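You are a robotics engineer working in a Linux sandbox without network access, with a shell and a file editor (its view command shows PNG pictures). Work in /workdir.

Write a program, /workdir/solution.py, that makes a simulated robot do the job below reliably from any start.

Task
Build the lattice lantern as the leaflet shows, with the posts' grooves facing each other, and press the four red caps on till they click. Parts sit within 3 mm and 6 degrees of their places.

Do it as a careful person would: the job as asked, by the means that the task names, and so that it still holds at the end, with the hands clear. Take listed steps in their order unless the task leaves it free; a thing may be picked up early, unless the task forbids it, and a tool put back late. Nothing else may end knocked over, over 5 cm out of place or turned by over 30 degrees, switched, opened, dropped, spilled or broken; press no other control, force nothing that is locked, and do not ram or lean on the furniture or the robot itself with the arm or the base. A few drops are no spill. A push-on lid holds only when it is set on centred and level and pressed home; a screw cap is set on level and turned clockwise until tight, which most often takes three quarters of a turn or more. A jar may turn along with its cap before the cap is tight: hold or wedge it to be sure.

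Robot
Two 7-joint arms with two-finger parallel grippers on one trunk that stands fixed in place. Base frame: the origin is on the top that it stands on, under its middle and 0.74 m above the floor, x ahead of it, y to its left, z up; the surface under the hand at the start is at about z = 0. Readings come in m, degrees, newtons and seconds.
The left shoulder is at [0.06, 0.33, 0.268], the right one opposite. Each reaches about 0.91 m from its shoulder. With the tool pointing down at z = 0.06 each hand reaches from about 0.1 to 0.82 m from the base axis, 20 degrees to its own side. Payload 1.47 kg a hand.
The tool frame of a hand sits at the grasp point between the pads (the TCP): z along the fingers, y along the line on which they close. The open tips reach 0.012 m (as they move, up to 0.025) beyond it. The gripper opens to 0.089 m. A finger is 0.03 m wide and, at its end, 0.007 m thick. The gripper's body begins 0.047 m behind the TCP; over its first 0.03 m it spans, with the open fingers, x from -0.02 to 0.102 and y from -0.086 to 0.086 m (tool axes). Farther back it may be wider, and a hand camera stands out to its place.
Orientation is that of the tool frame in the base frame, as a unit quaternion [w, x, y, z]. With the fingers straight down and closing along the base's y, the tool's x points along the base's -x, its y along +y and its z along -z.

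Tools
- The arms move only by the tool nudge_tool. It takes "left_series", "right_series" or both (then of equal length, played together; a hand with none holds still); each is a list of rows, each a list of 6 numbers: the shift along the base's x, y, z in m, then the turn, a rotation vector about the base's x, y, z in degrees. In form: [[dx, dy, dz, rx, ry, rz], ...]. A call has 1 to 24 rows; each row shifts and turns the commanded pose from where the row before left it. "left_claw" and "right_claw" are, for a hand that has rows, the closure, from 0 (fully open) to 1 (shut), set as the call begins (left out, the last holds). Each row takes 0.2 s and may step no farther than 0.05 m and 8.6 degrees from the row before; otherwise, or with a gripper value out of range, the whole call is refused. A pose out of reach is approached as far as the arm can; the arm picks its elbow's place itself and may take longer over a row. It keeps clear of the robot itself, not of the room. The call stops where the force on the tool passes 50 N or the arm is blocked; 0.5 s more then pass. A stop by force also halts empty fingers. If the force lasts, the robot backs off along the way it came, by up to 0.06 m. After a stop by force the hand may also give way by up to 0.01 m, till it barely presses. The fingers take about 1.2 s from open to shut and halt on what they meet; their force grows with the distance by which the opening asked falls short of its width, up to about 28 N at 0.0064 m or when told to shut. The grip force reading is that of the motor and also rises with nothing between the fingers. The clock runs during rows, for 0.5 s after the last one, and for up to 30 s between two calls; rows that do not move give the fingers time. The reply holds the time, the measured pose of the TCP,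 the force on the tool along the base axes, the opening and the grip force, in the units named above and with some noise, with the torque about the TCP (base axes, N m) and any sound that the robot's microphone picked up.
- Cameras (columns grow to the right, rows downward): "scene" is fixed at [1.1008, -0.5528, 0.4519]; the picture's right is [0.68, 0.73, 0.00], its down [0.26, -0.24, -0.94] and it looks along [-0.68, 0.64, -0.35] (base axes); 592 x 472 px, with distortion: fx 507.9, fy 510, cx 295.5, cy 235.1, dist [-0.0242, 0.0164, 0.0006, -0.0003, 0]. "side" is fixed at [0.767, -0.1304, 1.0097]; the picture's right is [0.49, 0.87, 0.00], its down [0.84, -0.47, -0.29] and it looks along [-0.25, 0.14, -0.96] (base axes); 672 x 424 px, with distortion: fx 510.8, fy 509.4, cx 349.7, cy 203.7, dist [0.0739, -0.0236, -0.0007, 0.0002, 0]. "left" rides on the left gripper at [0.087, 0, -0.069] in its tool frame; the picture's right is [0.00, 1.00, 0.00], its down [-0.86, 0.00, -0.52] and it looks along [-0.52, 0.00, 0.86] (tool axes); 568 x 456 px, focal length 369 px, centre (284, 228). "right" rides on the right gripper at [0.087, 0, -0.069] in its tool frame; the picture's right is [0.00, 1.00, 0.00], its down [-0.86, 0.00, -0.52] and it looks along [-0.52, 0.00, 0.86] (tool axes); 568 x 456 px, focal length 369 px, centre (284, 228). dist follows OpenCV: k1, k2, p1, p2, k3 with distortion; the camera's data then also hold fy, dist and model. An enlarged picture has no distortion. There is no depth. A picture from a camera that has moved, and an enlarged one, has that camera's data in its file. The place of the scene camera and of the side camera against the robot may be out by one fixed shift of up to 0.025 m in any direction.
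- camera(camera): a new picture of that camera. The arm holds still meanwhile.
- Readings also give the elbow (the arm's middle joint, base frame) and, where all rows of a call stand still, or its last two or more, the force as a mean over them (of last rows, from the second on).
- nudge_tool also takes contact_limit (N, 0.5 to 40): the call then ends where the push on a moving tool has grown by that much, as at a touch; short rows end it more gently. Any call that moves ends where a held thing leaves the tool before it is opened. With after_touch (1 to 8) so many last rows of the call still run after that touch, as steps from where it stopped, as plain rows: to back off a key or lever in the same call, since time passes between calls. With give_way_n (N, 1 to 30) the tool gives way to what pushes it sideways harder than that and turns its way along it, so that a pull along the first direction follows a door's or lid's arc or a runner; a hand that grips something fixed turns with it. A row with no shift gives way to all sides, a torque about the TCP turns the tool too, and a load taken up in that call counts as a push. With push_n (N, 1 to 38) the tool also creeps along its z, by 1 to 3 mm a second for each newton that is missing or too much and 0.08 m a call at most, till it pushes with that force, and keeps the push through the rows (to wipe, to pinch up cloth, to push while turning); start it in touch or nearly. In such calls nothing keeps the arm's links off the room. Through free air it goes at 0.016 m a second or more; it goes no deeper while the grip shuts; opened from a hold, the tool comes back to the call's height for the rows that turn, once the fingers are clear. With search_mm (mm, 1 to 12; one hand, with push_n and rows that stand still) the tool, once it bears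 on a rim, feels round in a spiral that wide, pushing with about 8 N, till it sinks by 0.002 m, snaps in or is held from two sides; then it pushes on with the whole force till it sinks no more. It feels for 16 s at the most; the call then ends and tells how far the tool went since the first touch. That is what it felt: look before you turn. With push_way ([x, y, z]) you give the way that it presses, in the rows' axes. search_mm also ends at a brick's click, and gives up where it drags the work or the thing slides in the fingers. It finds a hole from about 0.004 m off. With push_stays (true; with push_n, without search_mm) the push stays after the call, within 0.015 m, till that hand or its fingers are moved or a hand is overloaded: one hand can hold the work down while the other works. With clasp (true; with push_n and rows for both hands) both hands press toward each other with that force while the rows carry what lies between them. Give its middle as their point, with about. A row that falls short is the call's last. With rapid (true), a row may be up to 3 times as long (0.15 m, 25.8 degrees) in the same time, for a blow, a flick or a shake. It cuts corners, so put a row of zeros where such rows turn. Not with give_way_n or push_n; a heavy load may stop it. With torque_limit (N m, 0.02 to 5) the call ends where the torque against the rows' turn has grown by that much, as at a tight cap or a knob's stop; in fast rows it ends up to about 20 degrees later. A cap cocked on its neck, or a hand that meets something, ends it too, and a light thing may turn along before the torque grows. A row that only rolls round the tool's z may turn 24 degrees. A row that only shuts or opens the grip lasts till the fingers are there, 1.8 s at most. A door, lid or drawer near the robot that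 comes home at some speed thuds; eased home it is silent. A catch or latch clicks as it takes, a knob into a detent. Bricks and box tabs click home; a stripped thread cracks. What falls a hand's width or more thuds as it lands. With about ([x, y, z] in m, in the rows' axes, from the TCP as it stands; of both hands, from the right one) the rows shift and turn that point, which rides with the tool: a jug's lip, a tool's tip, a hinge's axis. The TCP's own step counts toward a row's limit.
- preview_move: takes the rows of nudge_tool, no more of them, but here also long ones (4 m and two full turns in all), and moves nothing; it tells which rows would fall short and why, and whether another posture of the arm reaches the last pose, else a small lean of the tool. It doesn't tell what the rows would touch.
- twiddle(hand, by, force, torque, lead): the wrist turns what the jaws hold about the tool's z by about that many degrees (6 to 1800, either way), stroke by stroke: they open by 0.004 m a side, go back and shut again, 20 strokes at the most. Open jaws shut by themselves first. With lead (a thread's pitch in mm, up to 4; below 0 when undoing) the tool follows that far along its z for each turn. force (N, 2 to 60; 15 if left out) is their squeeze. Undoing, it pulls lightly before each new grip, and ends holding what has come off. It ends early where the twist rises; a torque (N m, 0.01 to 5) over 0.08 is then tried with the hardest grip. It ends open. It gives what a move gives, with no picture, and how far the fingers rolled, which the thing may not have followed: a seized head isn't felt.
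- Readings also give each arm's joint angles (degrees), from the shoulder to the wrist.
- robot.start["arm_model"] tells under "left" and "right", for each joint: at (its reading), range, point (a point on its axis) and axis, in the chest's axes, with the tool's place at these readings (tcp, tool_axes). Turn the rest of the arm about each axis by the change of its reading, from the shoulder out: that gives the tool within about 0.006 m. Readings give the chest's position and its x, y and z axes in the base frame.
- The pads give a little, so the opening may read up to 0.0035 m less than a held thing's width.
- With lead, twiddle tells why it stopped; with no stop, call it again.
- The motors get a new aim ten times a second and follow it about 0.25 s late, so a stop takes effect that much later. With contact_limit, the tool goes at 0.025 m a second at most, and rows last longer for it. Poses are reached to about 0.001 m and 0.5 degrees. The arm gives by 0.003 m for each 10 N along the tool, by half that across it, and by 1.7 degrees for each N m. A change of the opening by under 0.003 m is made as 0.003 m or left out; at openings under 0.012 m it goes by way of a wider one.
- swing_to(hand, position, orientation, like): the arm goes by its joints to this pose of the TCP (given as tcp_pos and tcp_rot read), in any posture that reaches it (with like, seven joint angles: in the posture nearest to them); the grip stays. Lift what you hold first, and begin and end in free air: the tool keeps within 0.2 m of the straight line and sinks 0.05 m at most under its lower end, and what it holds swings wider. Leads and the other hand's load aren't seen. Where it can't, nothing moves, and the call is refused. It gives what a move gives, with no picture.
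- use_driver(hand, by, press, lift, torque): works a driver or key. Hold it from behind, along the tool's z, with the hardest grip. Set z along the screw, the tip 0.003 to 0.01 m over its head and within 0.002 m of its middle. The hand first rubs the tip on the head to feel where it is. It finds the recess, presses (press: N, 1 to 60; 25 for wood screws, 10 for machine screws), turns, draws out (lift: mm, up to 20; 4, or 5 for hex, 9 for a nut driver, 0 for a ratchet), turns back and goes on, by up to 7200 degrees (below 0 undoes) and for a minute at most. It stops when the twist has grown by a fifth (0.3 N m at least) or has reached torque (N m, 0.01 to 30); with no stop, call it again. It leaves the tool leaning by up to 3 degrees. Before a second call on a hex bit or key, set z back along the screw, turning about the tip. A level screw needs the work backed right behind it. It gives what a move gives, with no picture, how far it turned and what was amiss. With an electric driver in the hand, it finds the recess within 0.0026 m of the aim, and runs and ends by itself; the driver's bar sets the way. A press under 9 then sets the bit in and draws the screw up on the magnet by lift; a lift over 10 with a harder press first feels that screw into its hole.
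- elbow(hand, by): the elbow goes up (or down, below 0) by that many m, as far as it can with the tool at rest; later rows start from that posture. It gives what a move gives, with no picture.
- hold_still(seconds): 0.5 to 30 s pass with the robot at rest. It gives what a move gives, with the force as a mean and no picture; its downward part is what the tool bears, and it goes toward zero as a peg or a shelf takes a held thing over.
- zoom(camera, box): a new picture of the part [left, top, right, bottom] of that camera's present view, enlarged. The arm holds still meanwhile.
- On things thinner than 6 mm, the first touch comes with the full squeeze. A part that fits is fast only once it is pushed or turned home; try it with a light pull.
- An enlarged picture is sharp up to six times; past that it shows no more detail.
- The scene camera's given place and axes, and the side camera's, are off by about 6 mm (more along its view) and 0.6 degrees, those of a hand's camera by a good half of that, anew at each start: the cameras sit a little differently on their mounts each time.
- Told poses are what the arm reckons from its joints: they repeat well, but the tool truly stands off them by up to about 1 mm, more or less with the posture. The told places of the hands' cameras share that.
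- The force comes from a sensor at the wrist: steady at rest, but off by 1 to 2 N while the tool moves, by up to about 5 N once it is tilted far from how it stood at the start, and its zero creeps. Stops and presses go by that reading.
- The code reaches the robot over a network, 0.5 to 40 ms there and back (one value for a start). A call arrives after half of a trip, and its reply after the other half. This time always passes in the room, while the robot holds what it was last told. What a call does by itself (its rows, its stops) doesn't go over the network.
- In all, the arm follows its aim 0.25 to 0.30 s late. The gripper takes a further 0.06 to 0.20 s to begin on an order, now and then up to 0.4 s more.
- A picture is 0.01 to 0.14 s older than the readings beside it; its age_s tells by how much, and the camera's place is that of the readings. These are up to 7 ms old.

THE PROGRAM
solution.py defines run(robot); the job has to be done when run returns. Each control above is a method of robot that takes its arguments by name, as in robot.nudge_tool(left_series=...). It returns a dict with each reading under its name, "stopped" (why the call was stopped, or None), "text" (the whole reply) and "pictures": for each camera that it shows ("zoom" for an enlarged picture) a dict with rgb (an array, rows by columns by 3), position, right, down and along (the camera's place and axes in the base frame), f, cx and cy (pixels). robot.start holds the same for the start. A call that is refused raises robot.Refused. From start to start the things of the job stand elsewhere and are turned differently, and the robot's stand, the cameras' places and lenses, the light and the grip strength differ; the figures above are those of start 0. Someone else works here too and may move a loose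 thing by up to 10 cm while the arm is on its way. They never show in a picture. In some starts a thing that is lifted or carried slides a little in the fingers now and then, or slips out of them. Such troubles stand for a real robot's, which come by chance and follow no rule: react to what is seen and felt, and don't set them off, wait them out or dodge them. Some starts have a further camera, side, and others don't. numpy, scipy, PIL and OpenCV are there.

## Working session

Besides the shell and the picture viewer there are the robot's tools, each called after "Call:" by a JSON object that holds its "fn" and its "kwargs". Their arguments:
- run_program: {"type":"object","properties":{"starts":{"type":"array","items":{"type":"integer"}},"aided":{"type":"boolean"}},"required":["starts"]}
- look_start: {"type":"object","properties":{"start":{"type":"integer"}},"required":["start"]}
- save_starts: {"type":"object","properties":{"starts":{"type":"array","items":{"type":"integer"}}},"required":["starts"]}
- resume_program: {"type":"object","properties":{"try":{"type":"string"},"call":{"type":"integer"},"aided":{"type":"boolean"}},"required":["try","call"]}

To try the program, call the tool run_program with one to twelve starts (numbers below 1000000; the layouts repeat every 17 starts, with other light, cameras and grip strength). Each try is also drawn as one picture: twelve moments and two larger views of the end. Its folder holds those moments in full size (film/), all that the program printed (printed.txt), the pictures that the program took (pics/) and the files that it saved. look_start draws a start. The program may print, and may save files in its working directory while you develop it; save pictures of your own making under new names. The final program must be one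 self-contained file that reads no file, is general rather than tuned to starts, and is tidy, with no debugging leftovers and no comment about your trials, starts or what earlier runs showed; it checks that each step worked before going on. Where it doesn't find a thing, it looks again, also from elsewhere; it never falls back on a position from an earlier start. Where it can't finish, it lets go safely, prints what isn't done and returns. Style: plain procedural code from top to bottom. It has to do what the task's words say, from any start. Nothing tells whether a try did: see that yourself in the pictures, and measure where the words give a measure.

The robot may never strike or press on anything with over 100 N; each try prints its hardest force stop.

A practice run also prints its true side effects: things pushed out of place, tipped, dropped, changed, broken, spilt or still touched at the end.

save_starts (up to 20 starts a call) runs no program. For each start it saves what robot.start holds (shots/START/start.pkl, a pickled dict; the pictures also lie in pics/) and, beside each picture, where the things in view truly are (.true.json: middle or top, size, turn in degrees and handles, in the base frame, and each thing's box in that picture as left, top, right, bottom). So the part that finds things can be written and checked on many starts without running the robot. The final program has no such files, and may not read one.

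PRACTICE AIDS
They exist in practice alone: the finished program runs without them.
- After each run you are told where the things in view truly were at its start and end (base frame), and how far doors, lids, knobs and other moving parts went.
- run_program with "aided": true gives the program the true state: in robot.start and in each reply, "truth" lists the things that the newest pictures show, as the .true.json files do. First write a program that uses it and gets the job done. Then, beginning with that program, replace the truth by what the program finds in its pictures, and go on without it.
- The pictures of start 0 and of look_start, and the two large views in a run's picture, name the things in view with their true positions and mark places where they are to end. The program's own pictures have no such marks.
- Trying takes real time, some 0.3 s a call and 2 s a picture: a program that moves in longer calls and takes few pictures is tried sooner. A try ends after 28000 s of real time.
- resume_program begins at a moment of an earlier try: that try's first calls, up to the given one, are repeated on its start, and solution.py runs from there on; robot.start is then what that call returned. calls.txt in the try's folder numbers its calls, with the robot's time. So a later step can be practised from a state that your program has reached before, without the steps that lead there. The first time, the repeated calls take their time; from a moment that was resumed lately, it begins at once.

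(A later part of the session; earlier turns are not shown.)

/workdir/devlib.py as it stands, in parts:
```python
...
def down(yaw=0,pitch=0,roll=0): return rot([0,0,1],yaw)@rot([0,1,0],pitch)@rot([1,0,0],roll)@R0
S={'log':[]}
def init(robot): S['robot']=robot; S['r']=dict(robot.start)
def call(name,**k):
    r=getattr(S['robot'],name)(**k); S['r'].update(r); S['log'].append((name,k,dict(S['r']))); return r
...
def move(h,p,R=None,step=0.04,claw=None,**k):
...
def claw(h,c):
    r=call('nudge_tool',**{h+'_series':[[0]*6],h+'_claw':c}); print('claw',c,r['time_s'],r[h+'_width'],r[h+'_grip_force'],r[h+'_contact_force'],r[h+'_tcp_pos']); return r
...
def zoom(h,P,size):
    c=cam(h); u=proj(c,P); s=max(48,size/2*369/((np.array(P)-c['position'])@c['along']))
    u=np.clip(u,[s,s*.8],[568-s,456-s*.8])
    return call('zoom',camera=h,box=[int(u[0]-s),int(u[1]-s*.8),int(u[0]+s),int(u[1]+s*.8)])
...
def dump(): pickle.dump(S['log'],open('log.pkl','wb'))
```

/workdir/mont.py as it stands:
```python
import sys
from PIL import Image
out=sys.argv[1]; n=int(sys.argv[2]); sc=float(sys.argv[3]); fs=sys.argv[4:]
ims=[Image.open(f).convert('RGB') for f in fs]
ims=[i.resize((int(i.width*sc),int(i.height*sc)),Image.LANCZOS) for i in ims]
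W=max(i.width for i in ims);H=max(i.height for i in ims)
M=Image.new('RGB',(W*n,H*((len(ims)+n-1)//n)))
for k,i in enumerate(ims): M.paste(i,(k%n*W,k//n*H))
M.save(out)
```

Call:
{"fn": "run_program", "kwargs": {"starts": [1]}}

```text
start 1: the program ran to its end; ended at 23 s after 27 calls; force stops 0; side effects: none; picture: runs/003_start1/film.png
truly, at the start (base frame, m): oak lantern base middle [0.425, 0.02, 0.029], turned 90.0 degrees; red candle cup middle [0.623, -0.314, 0.024], turned -145.0 degrees; battery candle middle [0.579, 0.143, 0.037], turned -99.0 degrees; grooved walnut post middle [0.546, -0.305, 0.096], turned 90.0 degrees; lattice panel middle [0.492, 0.325, 0.064], turned 90.0 degrees; maple rail middle [0.32, 0.162, 0.022], turned -137.0 degrees; grooved walnut post middle [0.492, -0.305, 0.096], turned 90.0 degrees; lattice panel middle [0.444, 0.325, 0.064], turned 90.0 degrees; maple rail middle [0.404, 0.21, 0.022], turned -105.0 degrees; grooved walnut post middle [0.438, -0.305, 0.096], turned 90.0 degrees; lattice panel middle [0.396, 0.325, 0.064], turned 90.0 degrees; maple rail middle [0.444, 0.185, 0.022], turned 90.0 degrees; grooved walnut post middle [0.384, -0.305, 0.096], turned 90.0 degrees; lattice panel middle [0.348, 0.325, 0.064], turned 90.0 degrees; maple rail middle [0.492, 0.185, 0.022], turned 90.0 degrees; oak top frame middle [0.41, -0.163, 0.017], turned 90.0 degrees
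truly, at the end (base frame, m): oak lantern base middle [0.425, 0.02, 0.029], turned 90.0 degrees; red candle cup middle [0.623, -0.314, 0.024], turned -145.0 degrees; battery candle middle [0.579, 0.143, 0.037], turned -99.0 degrees; grooved walnut post middle [0.549, -0.319, 0.096], turned 86.0 degrees; lattice panel middle [0.492, 0.325, 0.064], turned 90.0 degrees; maple rail middle [0.32, 0.162, 0.022], turned -137.0 degrees; grooved walnut post middle [0.495, -0.315, 0.096], turned 86.0 degrees; lattice panel middle [0.444, 0.325, 0.064], turned 90.0 degrees; maple rail middle [0.404, 0.21, 0.022], turned -105.0 degrees; grooved walnut post middle [0.441, -0.311, 0.096], turned 86.0 degrees; lattice panel middle [0.396, 0.325, 0.064], turned 90.0 degrees; maple rail middle [0.444, 0.185, 0.022], turned 90.0 degrees; grooved walnut post middle [0.387, -0.308, 0.096], turned 86.0 degrees; lattice panel middle [0.348, 0.325, 0.064], turned 90.0 degrees; maple rail middle [0.492, 0.185, 0.022], turned 90.0 degrees; oak top frame middle [0.41, -0.163, 0.017], turned 90.0 degrees
left t 1.6 err mm [-0.4  0.3  0.3] deg [-0.23  0.    0.  ] F [-0.2, 0.2, -0.1] w 0.0888 g 0.2 q [49.0, -35.8, -48.6, 124.4, -26.1, 82.0, -169.7]
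right t 2.7 err mm [-0.2  0.1  0.1] deg [0.   0.23 0.  ] F [0.1, 0.2, -0.2] w 0.0888 g 0.0 q [103.0, -41.9, -78.5, 109.4, -41.1, 83.2, -145.6]
right t 4.1 err mm [ 0.5 -0.6  0.8] deg [ 0.14 -0.4   0.08] F [0.2, -0.4, 0.2] w 0.0888 g 0.1 q [157.1, -57.0, -113.8, 46.0, -39.0, 126.4, -156.8]
right t 6.4 err mm [ 0.2  1.1 -0.7] deg [-0.28 -0.04 -0.16] F [-0.1, 0.0, 0.0] w 0.0888 g 0.0 q [174.3, -59.6, -108.5, 71.4, -28.6, 100.6, -119.7]
right t 7.3 err mm [-34.6 -40.3  47.9] deg [ 0.06  4.66 -0.25] F [0.1, -0.2, 0.3] w 0.0888 g 0.1 q [175.4, -75.7, -90.0, 65.9, -49.4, 108.4, -111.8]
right t 8.7 err mm [ 0.4 -0.8 -0.4] deg [ 0.11  0.   -0.11] F [0.2, -0.2, 0.1] w 0.0888 g 0.1 q [155.1, -68.9, -87.4, 113.2, -69.6, 84.0, -92.2]
right t 10.3 err mm [-0.   0.3  1.1] deg [ 0.   -0.26  0.  ] F [-0.1, -0.5, -0.1] w 0.0888 g 0.1 q [137.8, -75.0, -83.2, 98.9, -46.6, 109.4, -116.1]
right t 12.3 err mm [-0.8  0.1 -0.4] deg [-0.11  0.28  0.02] F [0.2, 0.3, 0.1] w 0.0888 g 0.0 q [147.3, -75.3, -94.4, 60.0, -65.4, 111.5, -150.7]
right t 14.6 err mm [ 1.1 -0.2 -0.1] deg [-0.11 -0.11  0.11] F [0.1, 0.0, 0.1] w 0.0888 g 0.1 q [131.7, -73.7, -83.5, 111.5, -72.7, 90.0, -116.0]
right t 16.9 err mm [-0.1  0.8  0.2] deg [-0.11 -0.11  0.11] F [0.4, -0.1, 0.1] w 0.0888 g 0.0 q [119.7, -65.8, -59.1, 113.7, -54.4, 105.3, -115.0]
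left t 19.3 err mm [1.2 0.  0.3] deg [-0.11  0.1   0.03] F [1.0, 0.0, -0.5] w 0.0888 g 0.1 q [156.6, -50.0, -125.9, 83.1, -23.9, 94.0, -146.4]
left t 20.7 err mm [-1.2 -0.3  0.3] deg [ 0.23 -0.23  0.  ] F [0.2, -0.2, 0.1] w 0.0888 g 0.0 q [148.1, -33.0, -119.3, 108.2, -33.9, 59.1, -136.6]
left t 22.7 err mm [ 0.   1.2 -0.8] deg [-0.23  0.    0.11] F [-0.2, 0.2, -0.1] w 0.0888 g 0.0 q [70.4, -33.1, -61.3, 132.6, -30.9, 68.0, -153.7]
```

```bash
cd /workdir; cat > /tmp/m.py <<'E'
import json,glob,pickle,numpy as np
for s in range(17):
    seen={}
    for f in glob.glob(f'shots/{s}/pics/*.true.json'):
        d=json.load(open(f))
        for t in d['things']:
            seen[(t['name'],tuple(t['centre']))]=t
    o={}
    for k in sorted(seen):
        t=seen[k]
        if 'post' in k[0] or 'panel' in k[0] or 'oak' in k[0]:
            o.setdefault(k[0].split()[-1],f"{k[1][0]:.3f},{k[1][1]:.3f} y{t['yaw']:.0f}")
    print(s,o)
E
python3 /tmp/m.py; ls runs/003_start1/pics/*.png | tail -n +5; python3 mont.py v/a.png 4 0.85 $(ls runs/003_start1/pics/*.png | tail -n +5)
```

```text
0 {'post': '0.384,-0.305 y90', 'panel': '0.348,0.325 y90', 'base': '0.425,0.020 y90', 'frame': '0.410,-0.163 y90'}
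1 {'post': '0.384,-0.305 y90', 'panel': '0.348,0.325 y90', 'base': '0.425,0.020 y90', 'frame': '0.410,-0.163 y90'}
2 {'post': '0.384,-0.305 y90', 'panel': '0.348,0.325 y90', 'base': '0.425,0.020 y90', 'frame': '0.410,-0.163 y90'}
3 {'post': '0.384,-0.305 y90', 'panel': '0.348,0.325 y90', 'base': '0.425,0.020 y90', 'frame': '0.410,-0.163 y90'}
4 {'post': '0.381,-0.310 y90', 'panel': '0.346,0.320 y90', 'base': '0.422,0.015 y90', 'frame': '0.407,-0.168 y90'}
5 {'post': '0.384,-0.305 y90', 'panel': '0.348,0.325 y90', 'base': '0.425,0.020 y90', 'frame': '0.410,-0.163 y90'}
6 {'post': '0.384,-0.305 y90', 'panel': '0.348,0.325 y90', 'base': '0.425,0.020 y90', 'frame': '0.410,-0.163 y90'}
7 {'post': '0.384,-0.405 y90', 'panel': '0.348,0.225 y90', 'base': '0.425,-0.080 y90', 'frame': '0.410,-0.263 y90'}
8 {'post': '0.384,-0.305 y90', 'panel': '0.348,0.325 y90', 'base': '0.425,0.020 y90', 'frame': '0.410,-0.163 y90'}
9 {'post': '0.384,-0.305 y90', 'panel': '0.348,0.325 y90', 'base': '0.425,0.020 y90', 'frame': '0.413,-0.150 y-88'}
10 {'post': '0.384,-0.305 y90', 'panel': '0.348,0.325 y90', 'base': '0.425,0.020 y90', 'frame': '0.410,-0.163 y90'}
11 {'post': '0.384,-0.305 y90', 'panel': '0.348,0.325 y90', 'base': '0.425,0.020 y90', 'frame': '0.410,-0.163 y90'}
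12 {'post': '0.434,-0.155 y90', 'panel': '0.398,0.475 y90', 'base': '0.475,0.170 y90', 'frame': '0.460,-0.013 y90'}
13 {'post': '0.197,-0.134 y45', 'panel': '0.617,0.337 y45', 'base': '0.456,0.067 y45', 'frame': '0.316,-0.052 y45'}
14 {'post': '0.384,-0.305 y90', 'panel': '0.348,0.325 y90', 'base': '0.425,0.020 y90', 'frame': '0.410,-0.163 y90'}
15 {'post': '0.434,-0.155 y90', 'panel': '0.398,0.475 y90', 'base': '0.475,0.170 y90', 'frame': '0.460,-0.013 y90'}
16 {'post': '0.433,-0.160 y90', 'panel': '0.394,0.470 y90', 'base': '0.472,0.165 y90', 'frame': '0.458,-0.018 y90'}
runs/003_start1/pics/003_zoom.png
runs/003_start1/pics/005_zoom.png
runs/003_start1/pics/006_right.png
runs/003_start1/pics/009_right.png
runs/003_start1/pics/011_zoom.png
runs/003_start1/pics/013_zoom.png
runs/003_start1/pics/015_right.png
runs/003_start1/pics/016_zoom.png
runs/003_start1/pics/019_zoom.png
runs/003_start1/pics/021_zoom.png
runs/003_start1/pics/025_zoom.png
runs/003_start1/pics/027_zoom.png
runs/003_start1/pics/028_left.png
runs/003_start1/pics/030_left.png
```

View /workdir/v/a.png

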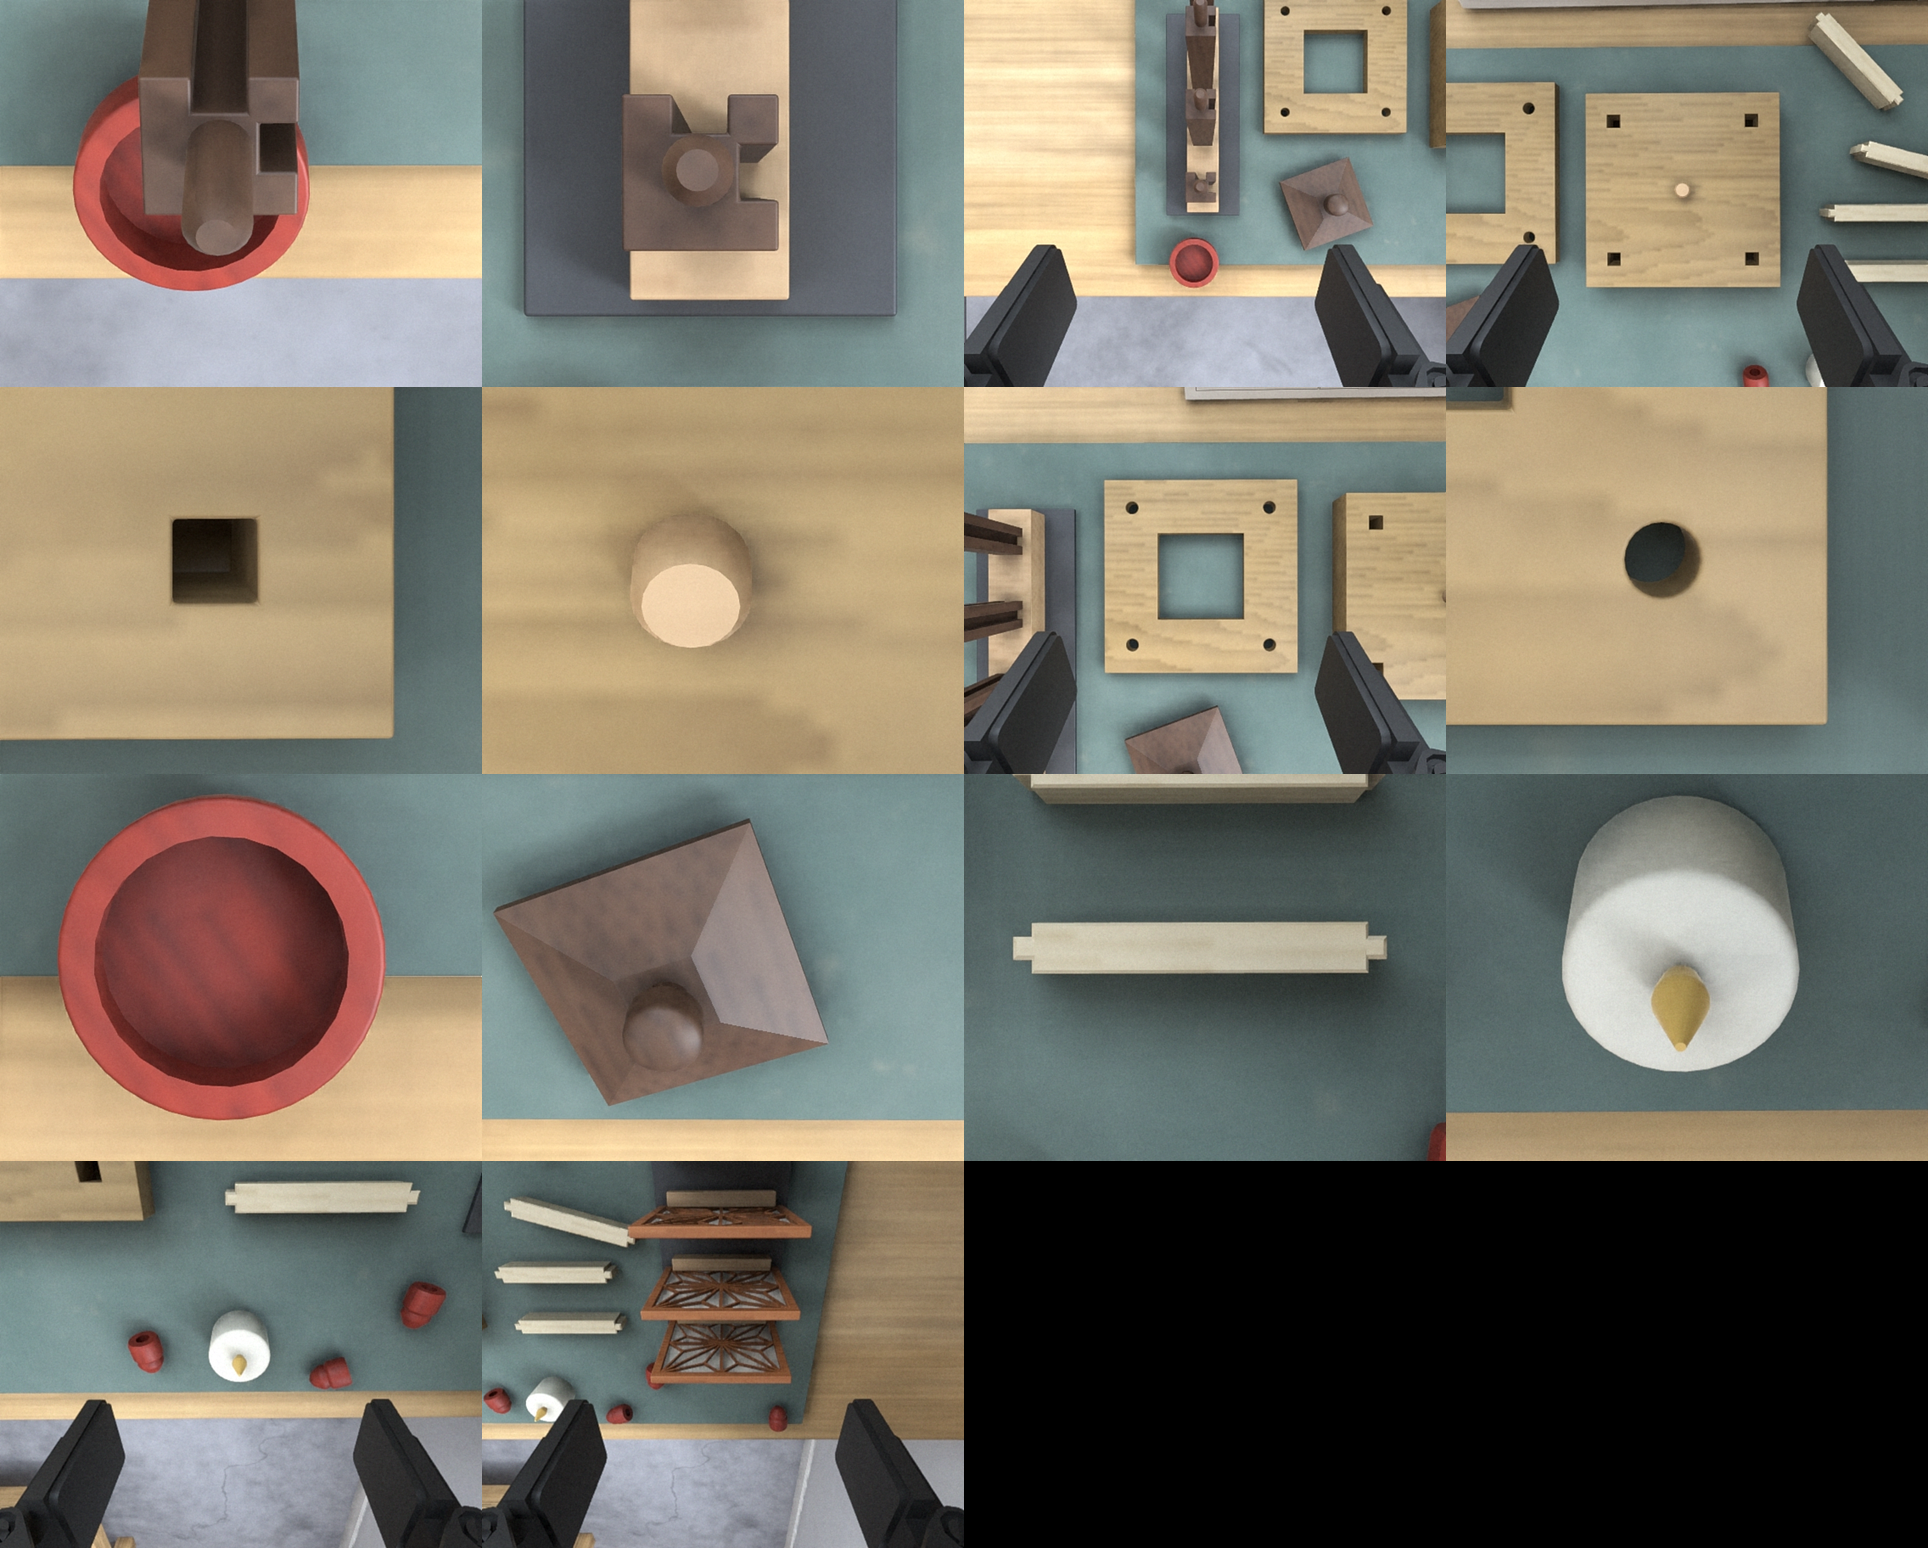

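```bash
cd /workdir; cat > /tmp/main.py <<'E'
def run(robot):
    init(robot)
    move('left',[0.45,0.22,0.30],down(-90,-58.8))
    move('right',[0.45,-0.05,0.28],down(90))
    for c in [0,0.25,0.5,0.7,0.8,0.9,1]:
        claw('right',c)
        if c in (0,0.5,0.8,1): call('camera',camera='left')
    zoom('left',[0.45,-0.05,0.28],0.12)
    move('right',[0.45,-0.05,0.28],down(0)); call('camera',camera='left')
    zoom('left',[0.45,-0.05,0.28],0.12)
    call('camera',camera='right')
    claw('right',0.5)
    move('right',[0.546,-0.305,0.28],down(0))
    move('right',[0.546,-0.305,0.15],down(0))
    claw('right',1)
    move('right',[0.546,-0.305,0.36],down(0))
    call('camera',camera='right')
    move('right',[0.45,0.0,0.38],down(0))
    call('camera',camera='left')
    zoom('left',[0.45,0,0.255],0.05)
    move('right',[0.45,0.0,0.25],down(0))
    zoom('left',[0.45,0,0.255],0.07)
    print(S['r']['text'])
    dump()
E
cat devlib.py /tmp/main.py > solution.py
```

```text
(no output)
```

Call:
{"fn": "run_program", "kwargs": {"starts": [1]}}

```text
start 1: the program ran to its end; ended at 28 s after 29 calls; force stops 0; side effects: lantern post1 is still touched; picture: runs/004_start1/film.png
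truly, at the start (base frame, m): oak lantern base middle [0.425, 0.02, 0.029], turned 90.0 degrees; red candle cup middle [0.623, -0.314, 0.024], turned -145.0 degrees; battery candle middle [0.579, 0.143, 0.037], turned -99.0 degrees; grooved walnut post middle [0.546, -0.305, 0.096], turned 90.0 degrees; lattice panel middle [0.492, 0.325, 0.064], turned 90.0 degrees; maple rail middle [0.32, 0.162, 0.022], turned -137.0 degrees; grooved walnut post middle [0.492, -0.305, 0.096], turned 90.0 degrees; lattice panel middle [0.444, 0.325, 0.064], turned 90.0 degrees; maple rail middle [0.404, 0.21, 0.022], turned -105.0 degrees; grooved walnut post middle [0.438, -0.305, 0.096], turned 90.0 degrees; lattice panel middle [0.396, 0.325, 0.064], turned 90.0 degrees; maple rail middle [0.444, 0.185, 0.022], turned 90.0 degrees; grooved walnut post middle [0.384, -0.305, 0.096], turned 90.0 degrees; lattice panel middle [0.348, 0.325, 0.064], turned 90.0 degrees; maple rail middle [0.492, 0.185, 0.022], turned 90.0 degrees; oak top frame middle [0.41, -0.163, 0.017], turned 90.0 degrees
truly, at the end (base frame, m): oak lantern base middle [0.425, 0.02, 0.029], turned 90.0 degrees; red candle cup middle [0.623, -0.314, 0.024], turned -145.0 degrees; battery candle middle [0.579, 0.143, 0.037], turned -99.0 degrees; grooved walnut post middle [0.449, 0.0, 0.197], turned 90.0 degrees; lattice panel middle [0.492, 0.325, 0.064], turned 90.0 degrees; maple rail middle [0.32, 0.162, 0.022], turned -137.0 degrees; grooved walnut post middle [0.492, -0.305, 0.096], turned 90.0 degrees; lattice panel middle [0.444, 0.325, 0.064], turned 90.0 degrees; maple rail middle [0.404, 0.21, 0.022], turned -105.0 degrees; grooved walnut post middle [0.438, -0.305, 0.096], turned 90.0 degrees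; lattice panel middle [0.396, 0.325, 0.064], turned 90.0 degrees; maple rail middle [0.444, 0.185, 0.022], turned 90.0 degrees; grooved walnut post middle [0.384, -0.305, 0.096], turned 90.0 degrees; lattice panel middle [0.348, 0.325, 0.064], turned 90.0 degrees; maple rail middle [0.492, 0.185, 0.022], turned 90.0 degrees; oak top frame middle [0.41, -0.163, 0.017], turned 90.0 degrees
left t 3.4 err mm [-17.9   5.3  -2.5] deg [14.49 14.66 25.69] F [-0.2, -0.1, 0.1] w 0.0888 g 0.2 q [105.6, -115.5, -49.2, 137.3, -67.5, 94.3, -175.3]
stopped stopped in row 12 (right hand): the arm was blocked (forearm on something outside); the commanded pose is now the measured one
right t 6.5 err mm [ -3.2 -22.    4.9] deg [ 0.89 -0.41 -7.22] F [0.3, -0.1, -0.1] w 0.0888 g 0.0 q [165.4, -97.3, -41.7, 103.6, -86.3, 137.7, -175.6]
claw 0 7.2 0.0888 0.1 [0.2, 0.0, -0.1] [0.4467, -0.072, 0.2846]
claw 0.25 8.6 0.0667 0.1 [0.2, 0.0, 0.0] [0.4464, -0.0724, 0.2845]
claw 0.5 9.9 0.0449 0.0 [0.2, -0.1, 0.1] [0.447, -0.0732, 0.2844]
claw 0.7 11.0 0.0267 0.0 [0.1, -0.1, 0.1] [0.447, -0.0732, 0.2843]
claw 0.8 12.0 0.0182 0.0 [0.2, -0.1, 0.0] [0.447, -0.0732, 0.2843]
claw 0.9 12.9 0.0079 0.0 [0.1, -0.1, 0.1] [0.447, -0.0732, 0.2843]
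claw 1 14.0 0.0 21.7 [0.1, -0.2, 0.1] [0.447, -0.0732, 0.2843]
right t 16.8 err mm [ 0.1 -0.3  0.1] deg [ 0.34 -0.23 -0.11] F [0.1, -0.2, 0.1] w 0.0 g 21.9 q [161.0, -88.4, -51.7, 100.9, -79.7, 126.8, -94.0]
claw 0.5 18.2 0.0439 0.1 [0.0, -0.2, 0.0] [0.4501, -0.0503, 0.28]
right t 20.1 err mm [0.2 0.3 0.3] deg [0.23 0.23 0.23] F [0.2, 0.1, 0.3] w 0.0439 g 0.0 q [135.3, -94.6, -44.9, 98.7, -87.3, 135.2, -126.8]
right t 21.4 err mm [-0.2 -0.1  0. ] deg [-0.23  0.11  0.  ] F [0.2, 0.0, 0.3] w 0.0439 g 0.0 q [120.3, -98.3, -65.6, 113.1, -88.3, 115.9, -128.0]
claw 1 23.0 0.0201 26.7 [0.3, 0.1, -0.2] [0.5458, -0.305, 0.1493]
right t 24.7 err mm [-0.2 -0.3  0.6] deg [ 0.    0.   -0.11] F [0.2, -0.1, -0.3] w 0.0201 g 26.9 q [132.2, -75.1, -50.8, 85.9, -74.0, 128.9, -130.7]
right t 27.1 err mm [ 1.   0.4 -0.7] deg [-0.11  0.   -0.23] F [0.5, -0.2, -0.6] w 0.0201 g 27.0 q [168.6, -62.5, -62.3, 76.6, -65.7, 120.6, -101.0]
right t 28.4 err mm [-0.6 -0.4  0.7] deg [0.23 0.   0.34] F [-0.2, 0.4, -0.1] w 0.0201 g 27.4 q [159.4, -75.9, -67.1, 98.9, -71.5, 109.4, -95.8]
5.92 times; it has an f, cx and cy of its own
```

```bash
cd /workdir; ls runs/004_start1/pics/*.png | tail -n +5 | xargs -n1 basename | tr '\n' ' '; python3 mont.py v/a.png 4 0.85 $(ls runs/004_start1/pics/*.png | tail -n +5)
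```

```text
005_left.png 008_left.png 012_left.png 015_left.png 016_zoom.png 018_left.png 019_zoom.png 020_right.png 028_right.png 030_left.png 031_zoom.png 033_zoom.png 
```

View /workdir/v/a.png

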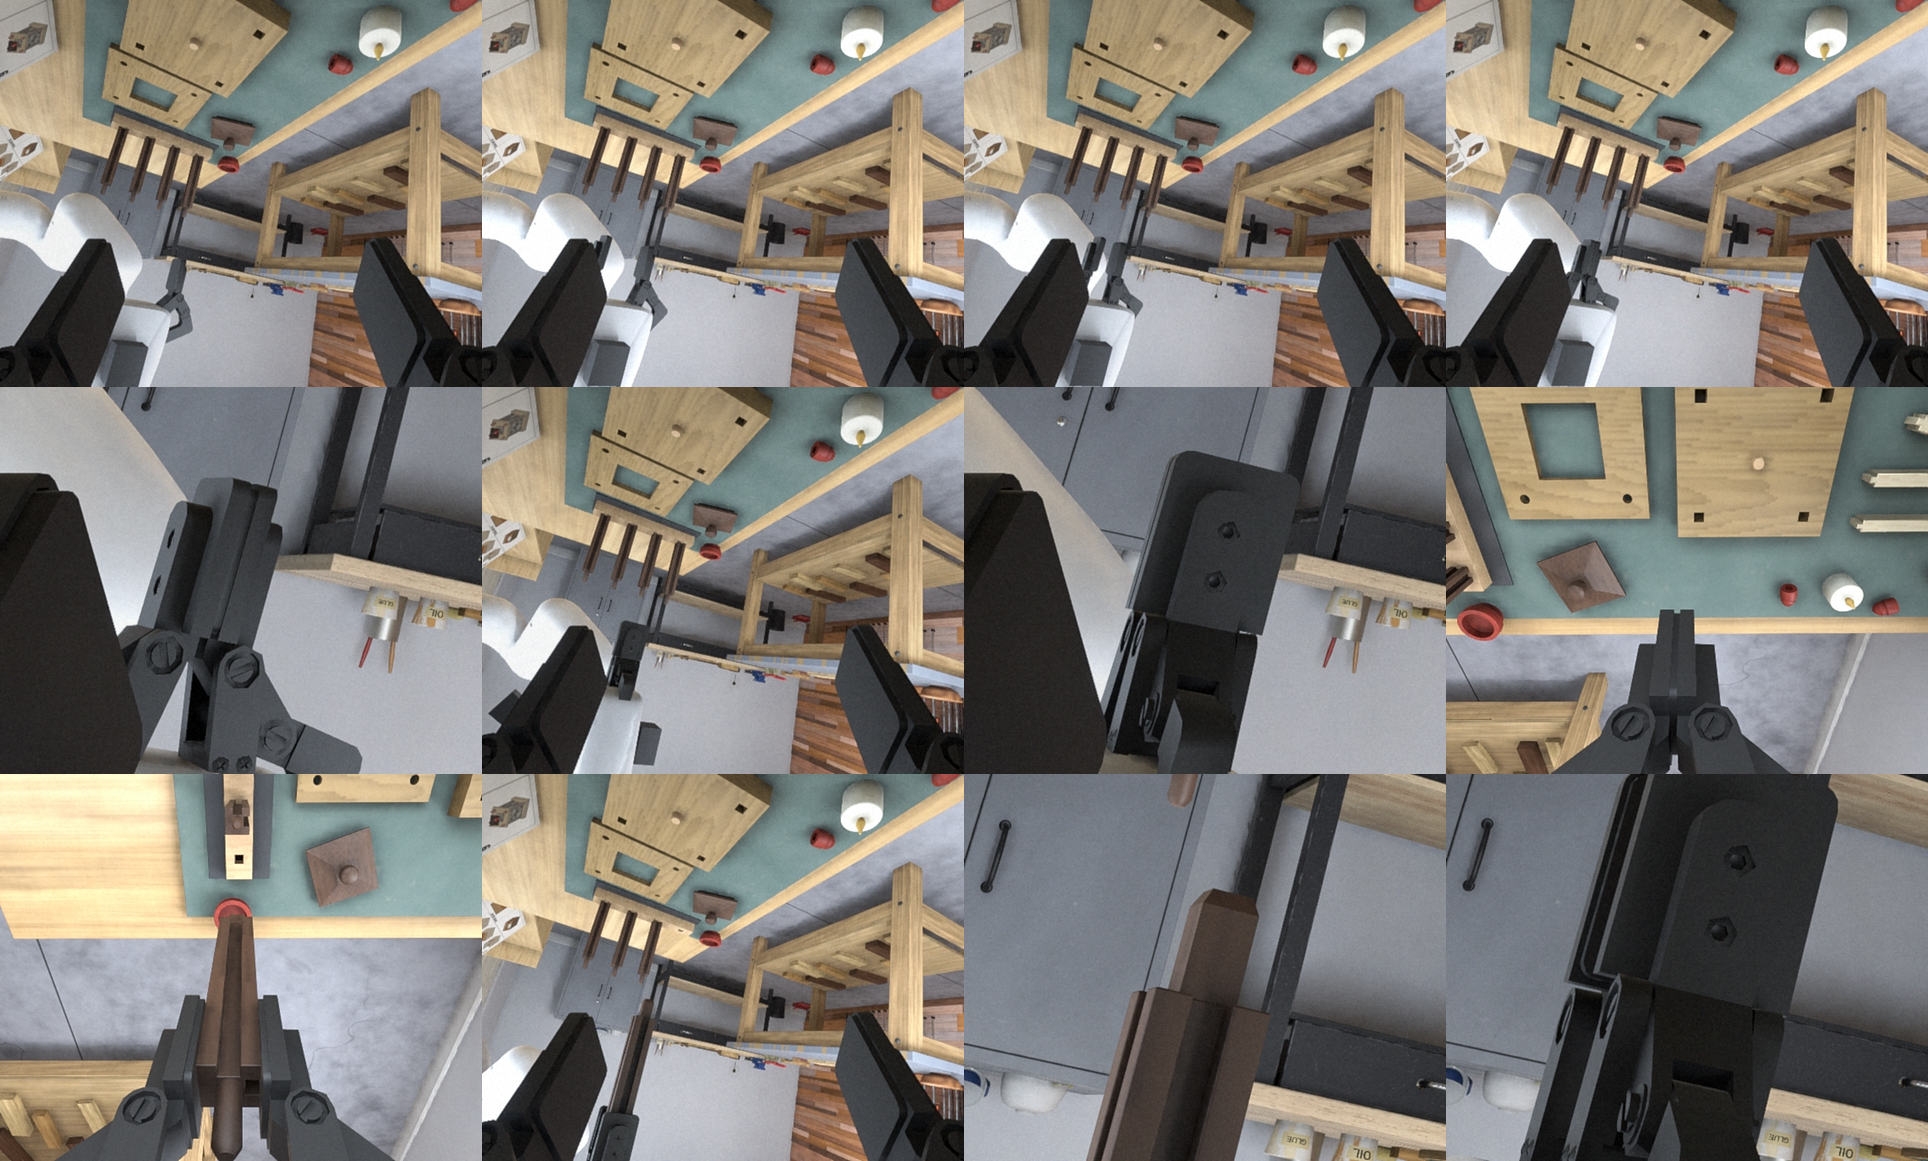

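View /workdir/runs/004_start1/film.png

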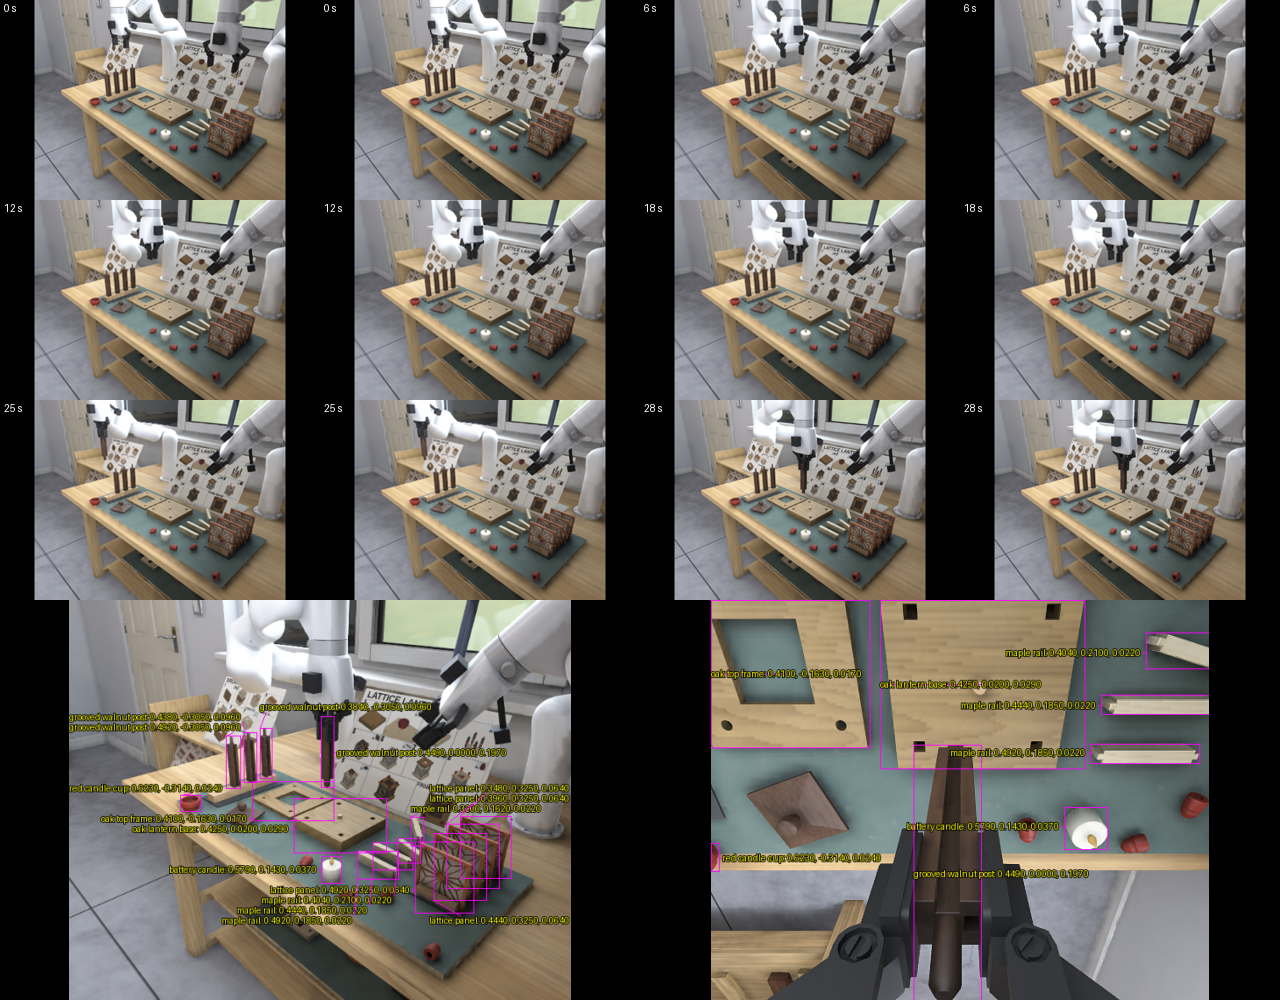

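```bash
cd /workdir; ls runs/004_start1; cat > /tmp/k.py <<'E'
import pickle,numpy as np,time
from scipy.spatial.transform import Rotation as Rot
np.set_printoptions(precision=4,suppress=True,linewidth=200)
def fk(m,q):
    R=np.eye(3);t=np.zeros(3);pts=[];axs=[]
    for i in range(7):
        a=np.array(m['axis'][i]);a/=np.linalg.norm(a);p=np.array(m['point'][i])
        pts.append(R@p+t);axs.append(R@a)
        r=Rot.from_rotvec(a*np.radians(q[i]-m['at'][i])).as_matrix()
        t=t+R@(p-r@p);R=R@r
    return R@m['tcp']+t+[0,0,0.268],R@np.array(m['tool_axes']).T,np.array(pts)+[0,0,.268],np.array(axs)
for s in [1,5]:
  st=pickle.load(open(f'shots/{s}/start.pkl','rb'))
  for h in ['left','right']:
    p,R,P,A=fk(st['arm_model'][h],np.zeros(7)); print(h,p,R.ravel());
    if s==1: print(np.c_[P,A])
st=pickle.load(open(f'shots/1/start.pkl','rb'))
for n,k,r in pickle.load(open('runs/004_start1/log.pkl','rb'))[::4]:
    for h in ['left','right']:
        p,R,P,A=fk(st['arm_model'][h],r[h+'_joint angles']); q=r[h+'_tcp_rot']
        print(h,(p-r[h+'_tcp_pos'])*1e3,np.degrees((Rot.from_matrix(R)*Rot.from_quat([*q[1:],q[0]]).inv()).as_rotvec()),P[3]-r[h+'_elbow'],end=' ')
    print()
E
python3 /tmp/k.py
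```

```text
calls.txt
film
film.png
log.pkl
pics
printed.txt
solution.py
left [-0.0409  0.3301  1.1503] [-1.     -0.      0.0001  0.     -1.      0.      0.0001  0.      1.    ]
[[ 0.06    0.33    0.268   0.      0.     -1.    ]
 [ 0.06    0.33    0.268   0.      1.      0.    ]
 [ 0.06    0.3299  0.561   0.     -0.     -1.    ]
 [ 0.1126  0.33    0.561   0.      1.      0.    ]
 [ 0.0351  0.33    0.9035 -0.0001  0.     -1.    ]
 [ 0.0351  0.33    0.9035 -0.      1.      0.    ]
 [-0.0409  0.33    1.0005 -0.0001 -0.     -1.    ]]
right [-0.0411 -0.33    1.1503] [-1.      0.0001 -0.     -0.0001 -1.      0.0001 -0.      0.0001  1.    ]
[[ 0.06   -0.33    0.268   0.      0.      1.    ]
 [ 0.06   -0.33    0.268   0.0001  1.      0.    ]
 [ 0.06   -0.33    0.561  -0.     -0.      1.    ]
 [ 0.1125 -0.33    0.561   0.      1.     -0.    ]
 [ 0.035  -0.33    0.9035 -0.      0.      1.    ]
 [ 0.035  -0.33    0.9035 -0.      1.     -0.0001]
 [-0.041  -0.33    1.0005 -0.      0.0001  1.    ]]
left [-0.0411  0.33    1.1503] [-1.  0.  0. -0. -1.  0.  0.  0.  1.]
right [-0.0408 -0.3301  1.1504] [-1.     -0.0001  0.0002  0.0001 -1.      0.      0.0002  0.      1.    ]
left [-0.1753 -0.1766  0.1061] [-0.0067 -0.1583 -0.0706] [ 0.0003  0.0002 -0.0003] right [-0.3452  0.0672 -0.1679] [ 0.0348  0.0603 -0.0047] [ 0.      0.0001 -0.0003] 
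left [-0.1098 -0.2685 -0.4028] [ 0.0174 -0.0714 -0.1137] [ 0.0003  0.0001 -0.0003] right [ 0.0332  0.263  -0.3441] [ 0.1404  0.1201 -0.0587] [-0.0002  0.0004 -0.0004] 
left [-0.2098 -0.2685 -0.4028] [ 0.0174 -0.0714 -0.1137] [ 0.0003  0.0001 -0.0003] right [-0.141   0.2876  0.4676] [0.0972 0.0144 0.0006] [-0.0003  0.0004 -0.0004] 
left [-0.2098 -0.2685 -0.4028] [ 0.0174 -0.0714 -0.1137] [ 0.0003  0.0001 -0.0003] right [-0.141   0.2876  0.4676] [0.0972 0.0144 0.0006] [-0.0002  0.0003  0.0005] 
left [-0.2098 -0.2685 -0.4028] [ 0.0174 -0.0714 -0.1137] [ 0.0003  0.0001 -0.0003] right [ 0.0506 -0.0221 -0.0042] [-0.0549  0.0953 -0.0113] [ 0.0007 -0.0001 -0.0001] 
left [-0.0692 -0.3594 -0.0196] [-0.0731 -0.1117 -0.1004] [ 0.0003  0.0001 -0.0003] right [ 0.1355 -0.1249  0.3802] [-0.0051  0.0058 -0.03  ] [ 0.0002 -0.      0.0002] 
left [-0.2234 -0.3173 -0.4051] [ 0.1138 -0.0982 -0.1137] [0.0004 0.0003 0.0001] right [-0.2818  0.2478  0.2385] [0.0697 0.0611 0.0687] [0.     0.0006 0.0001] 
left [ 0.2141  0.29   -0.0196] [-0.073  -0.1118 -0.0004] [-0.0001  0.0003 -0.0003] right [ 0.3508 -0.3379 -0.0357] [-0.0421 -0.0259 -0.1617] [ 0.0003 -0.0002  0.0005] 
```

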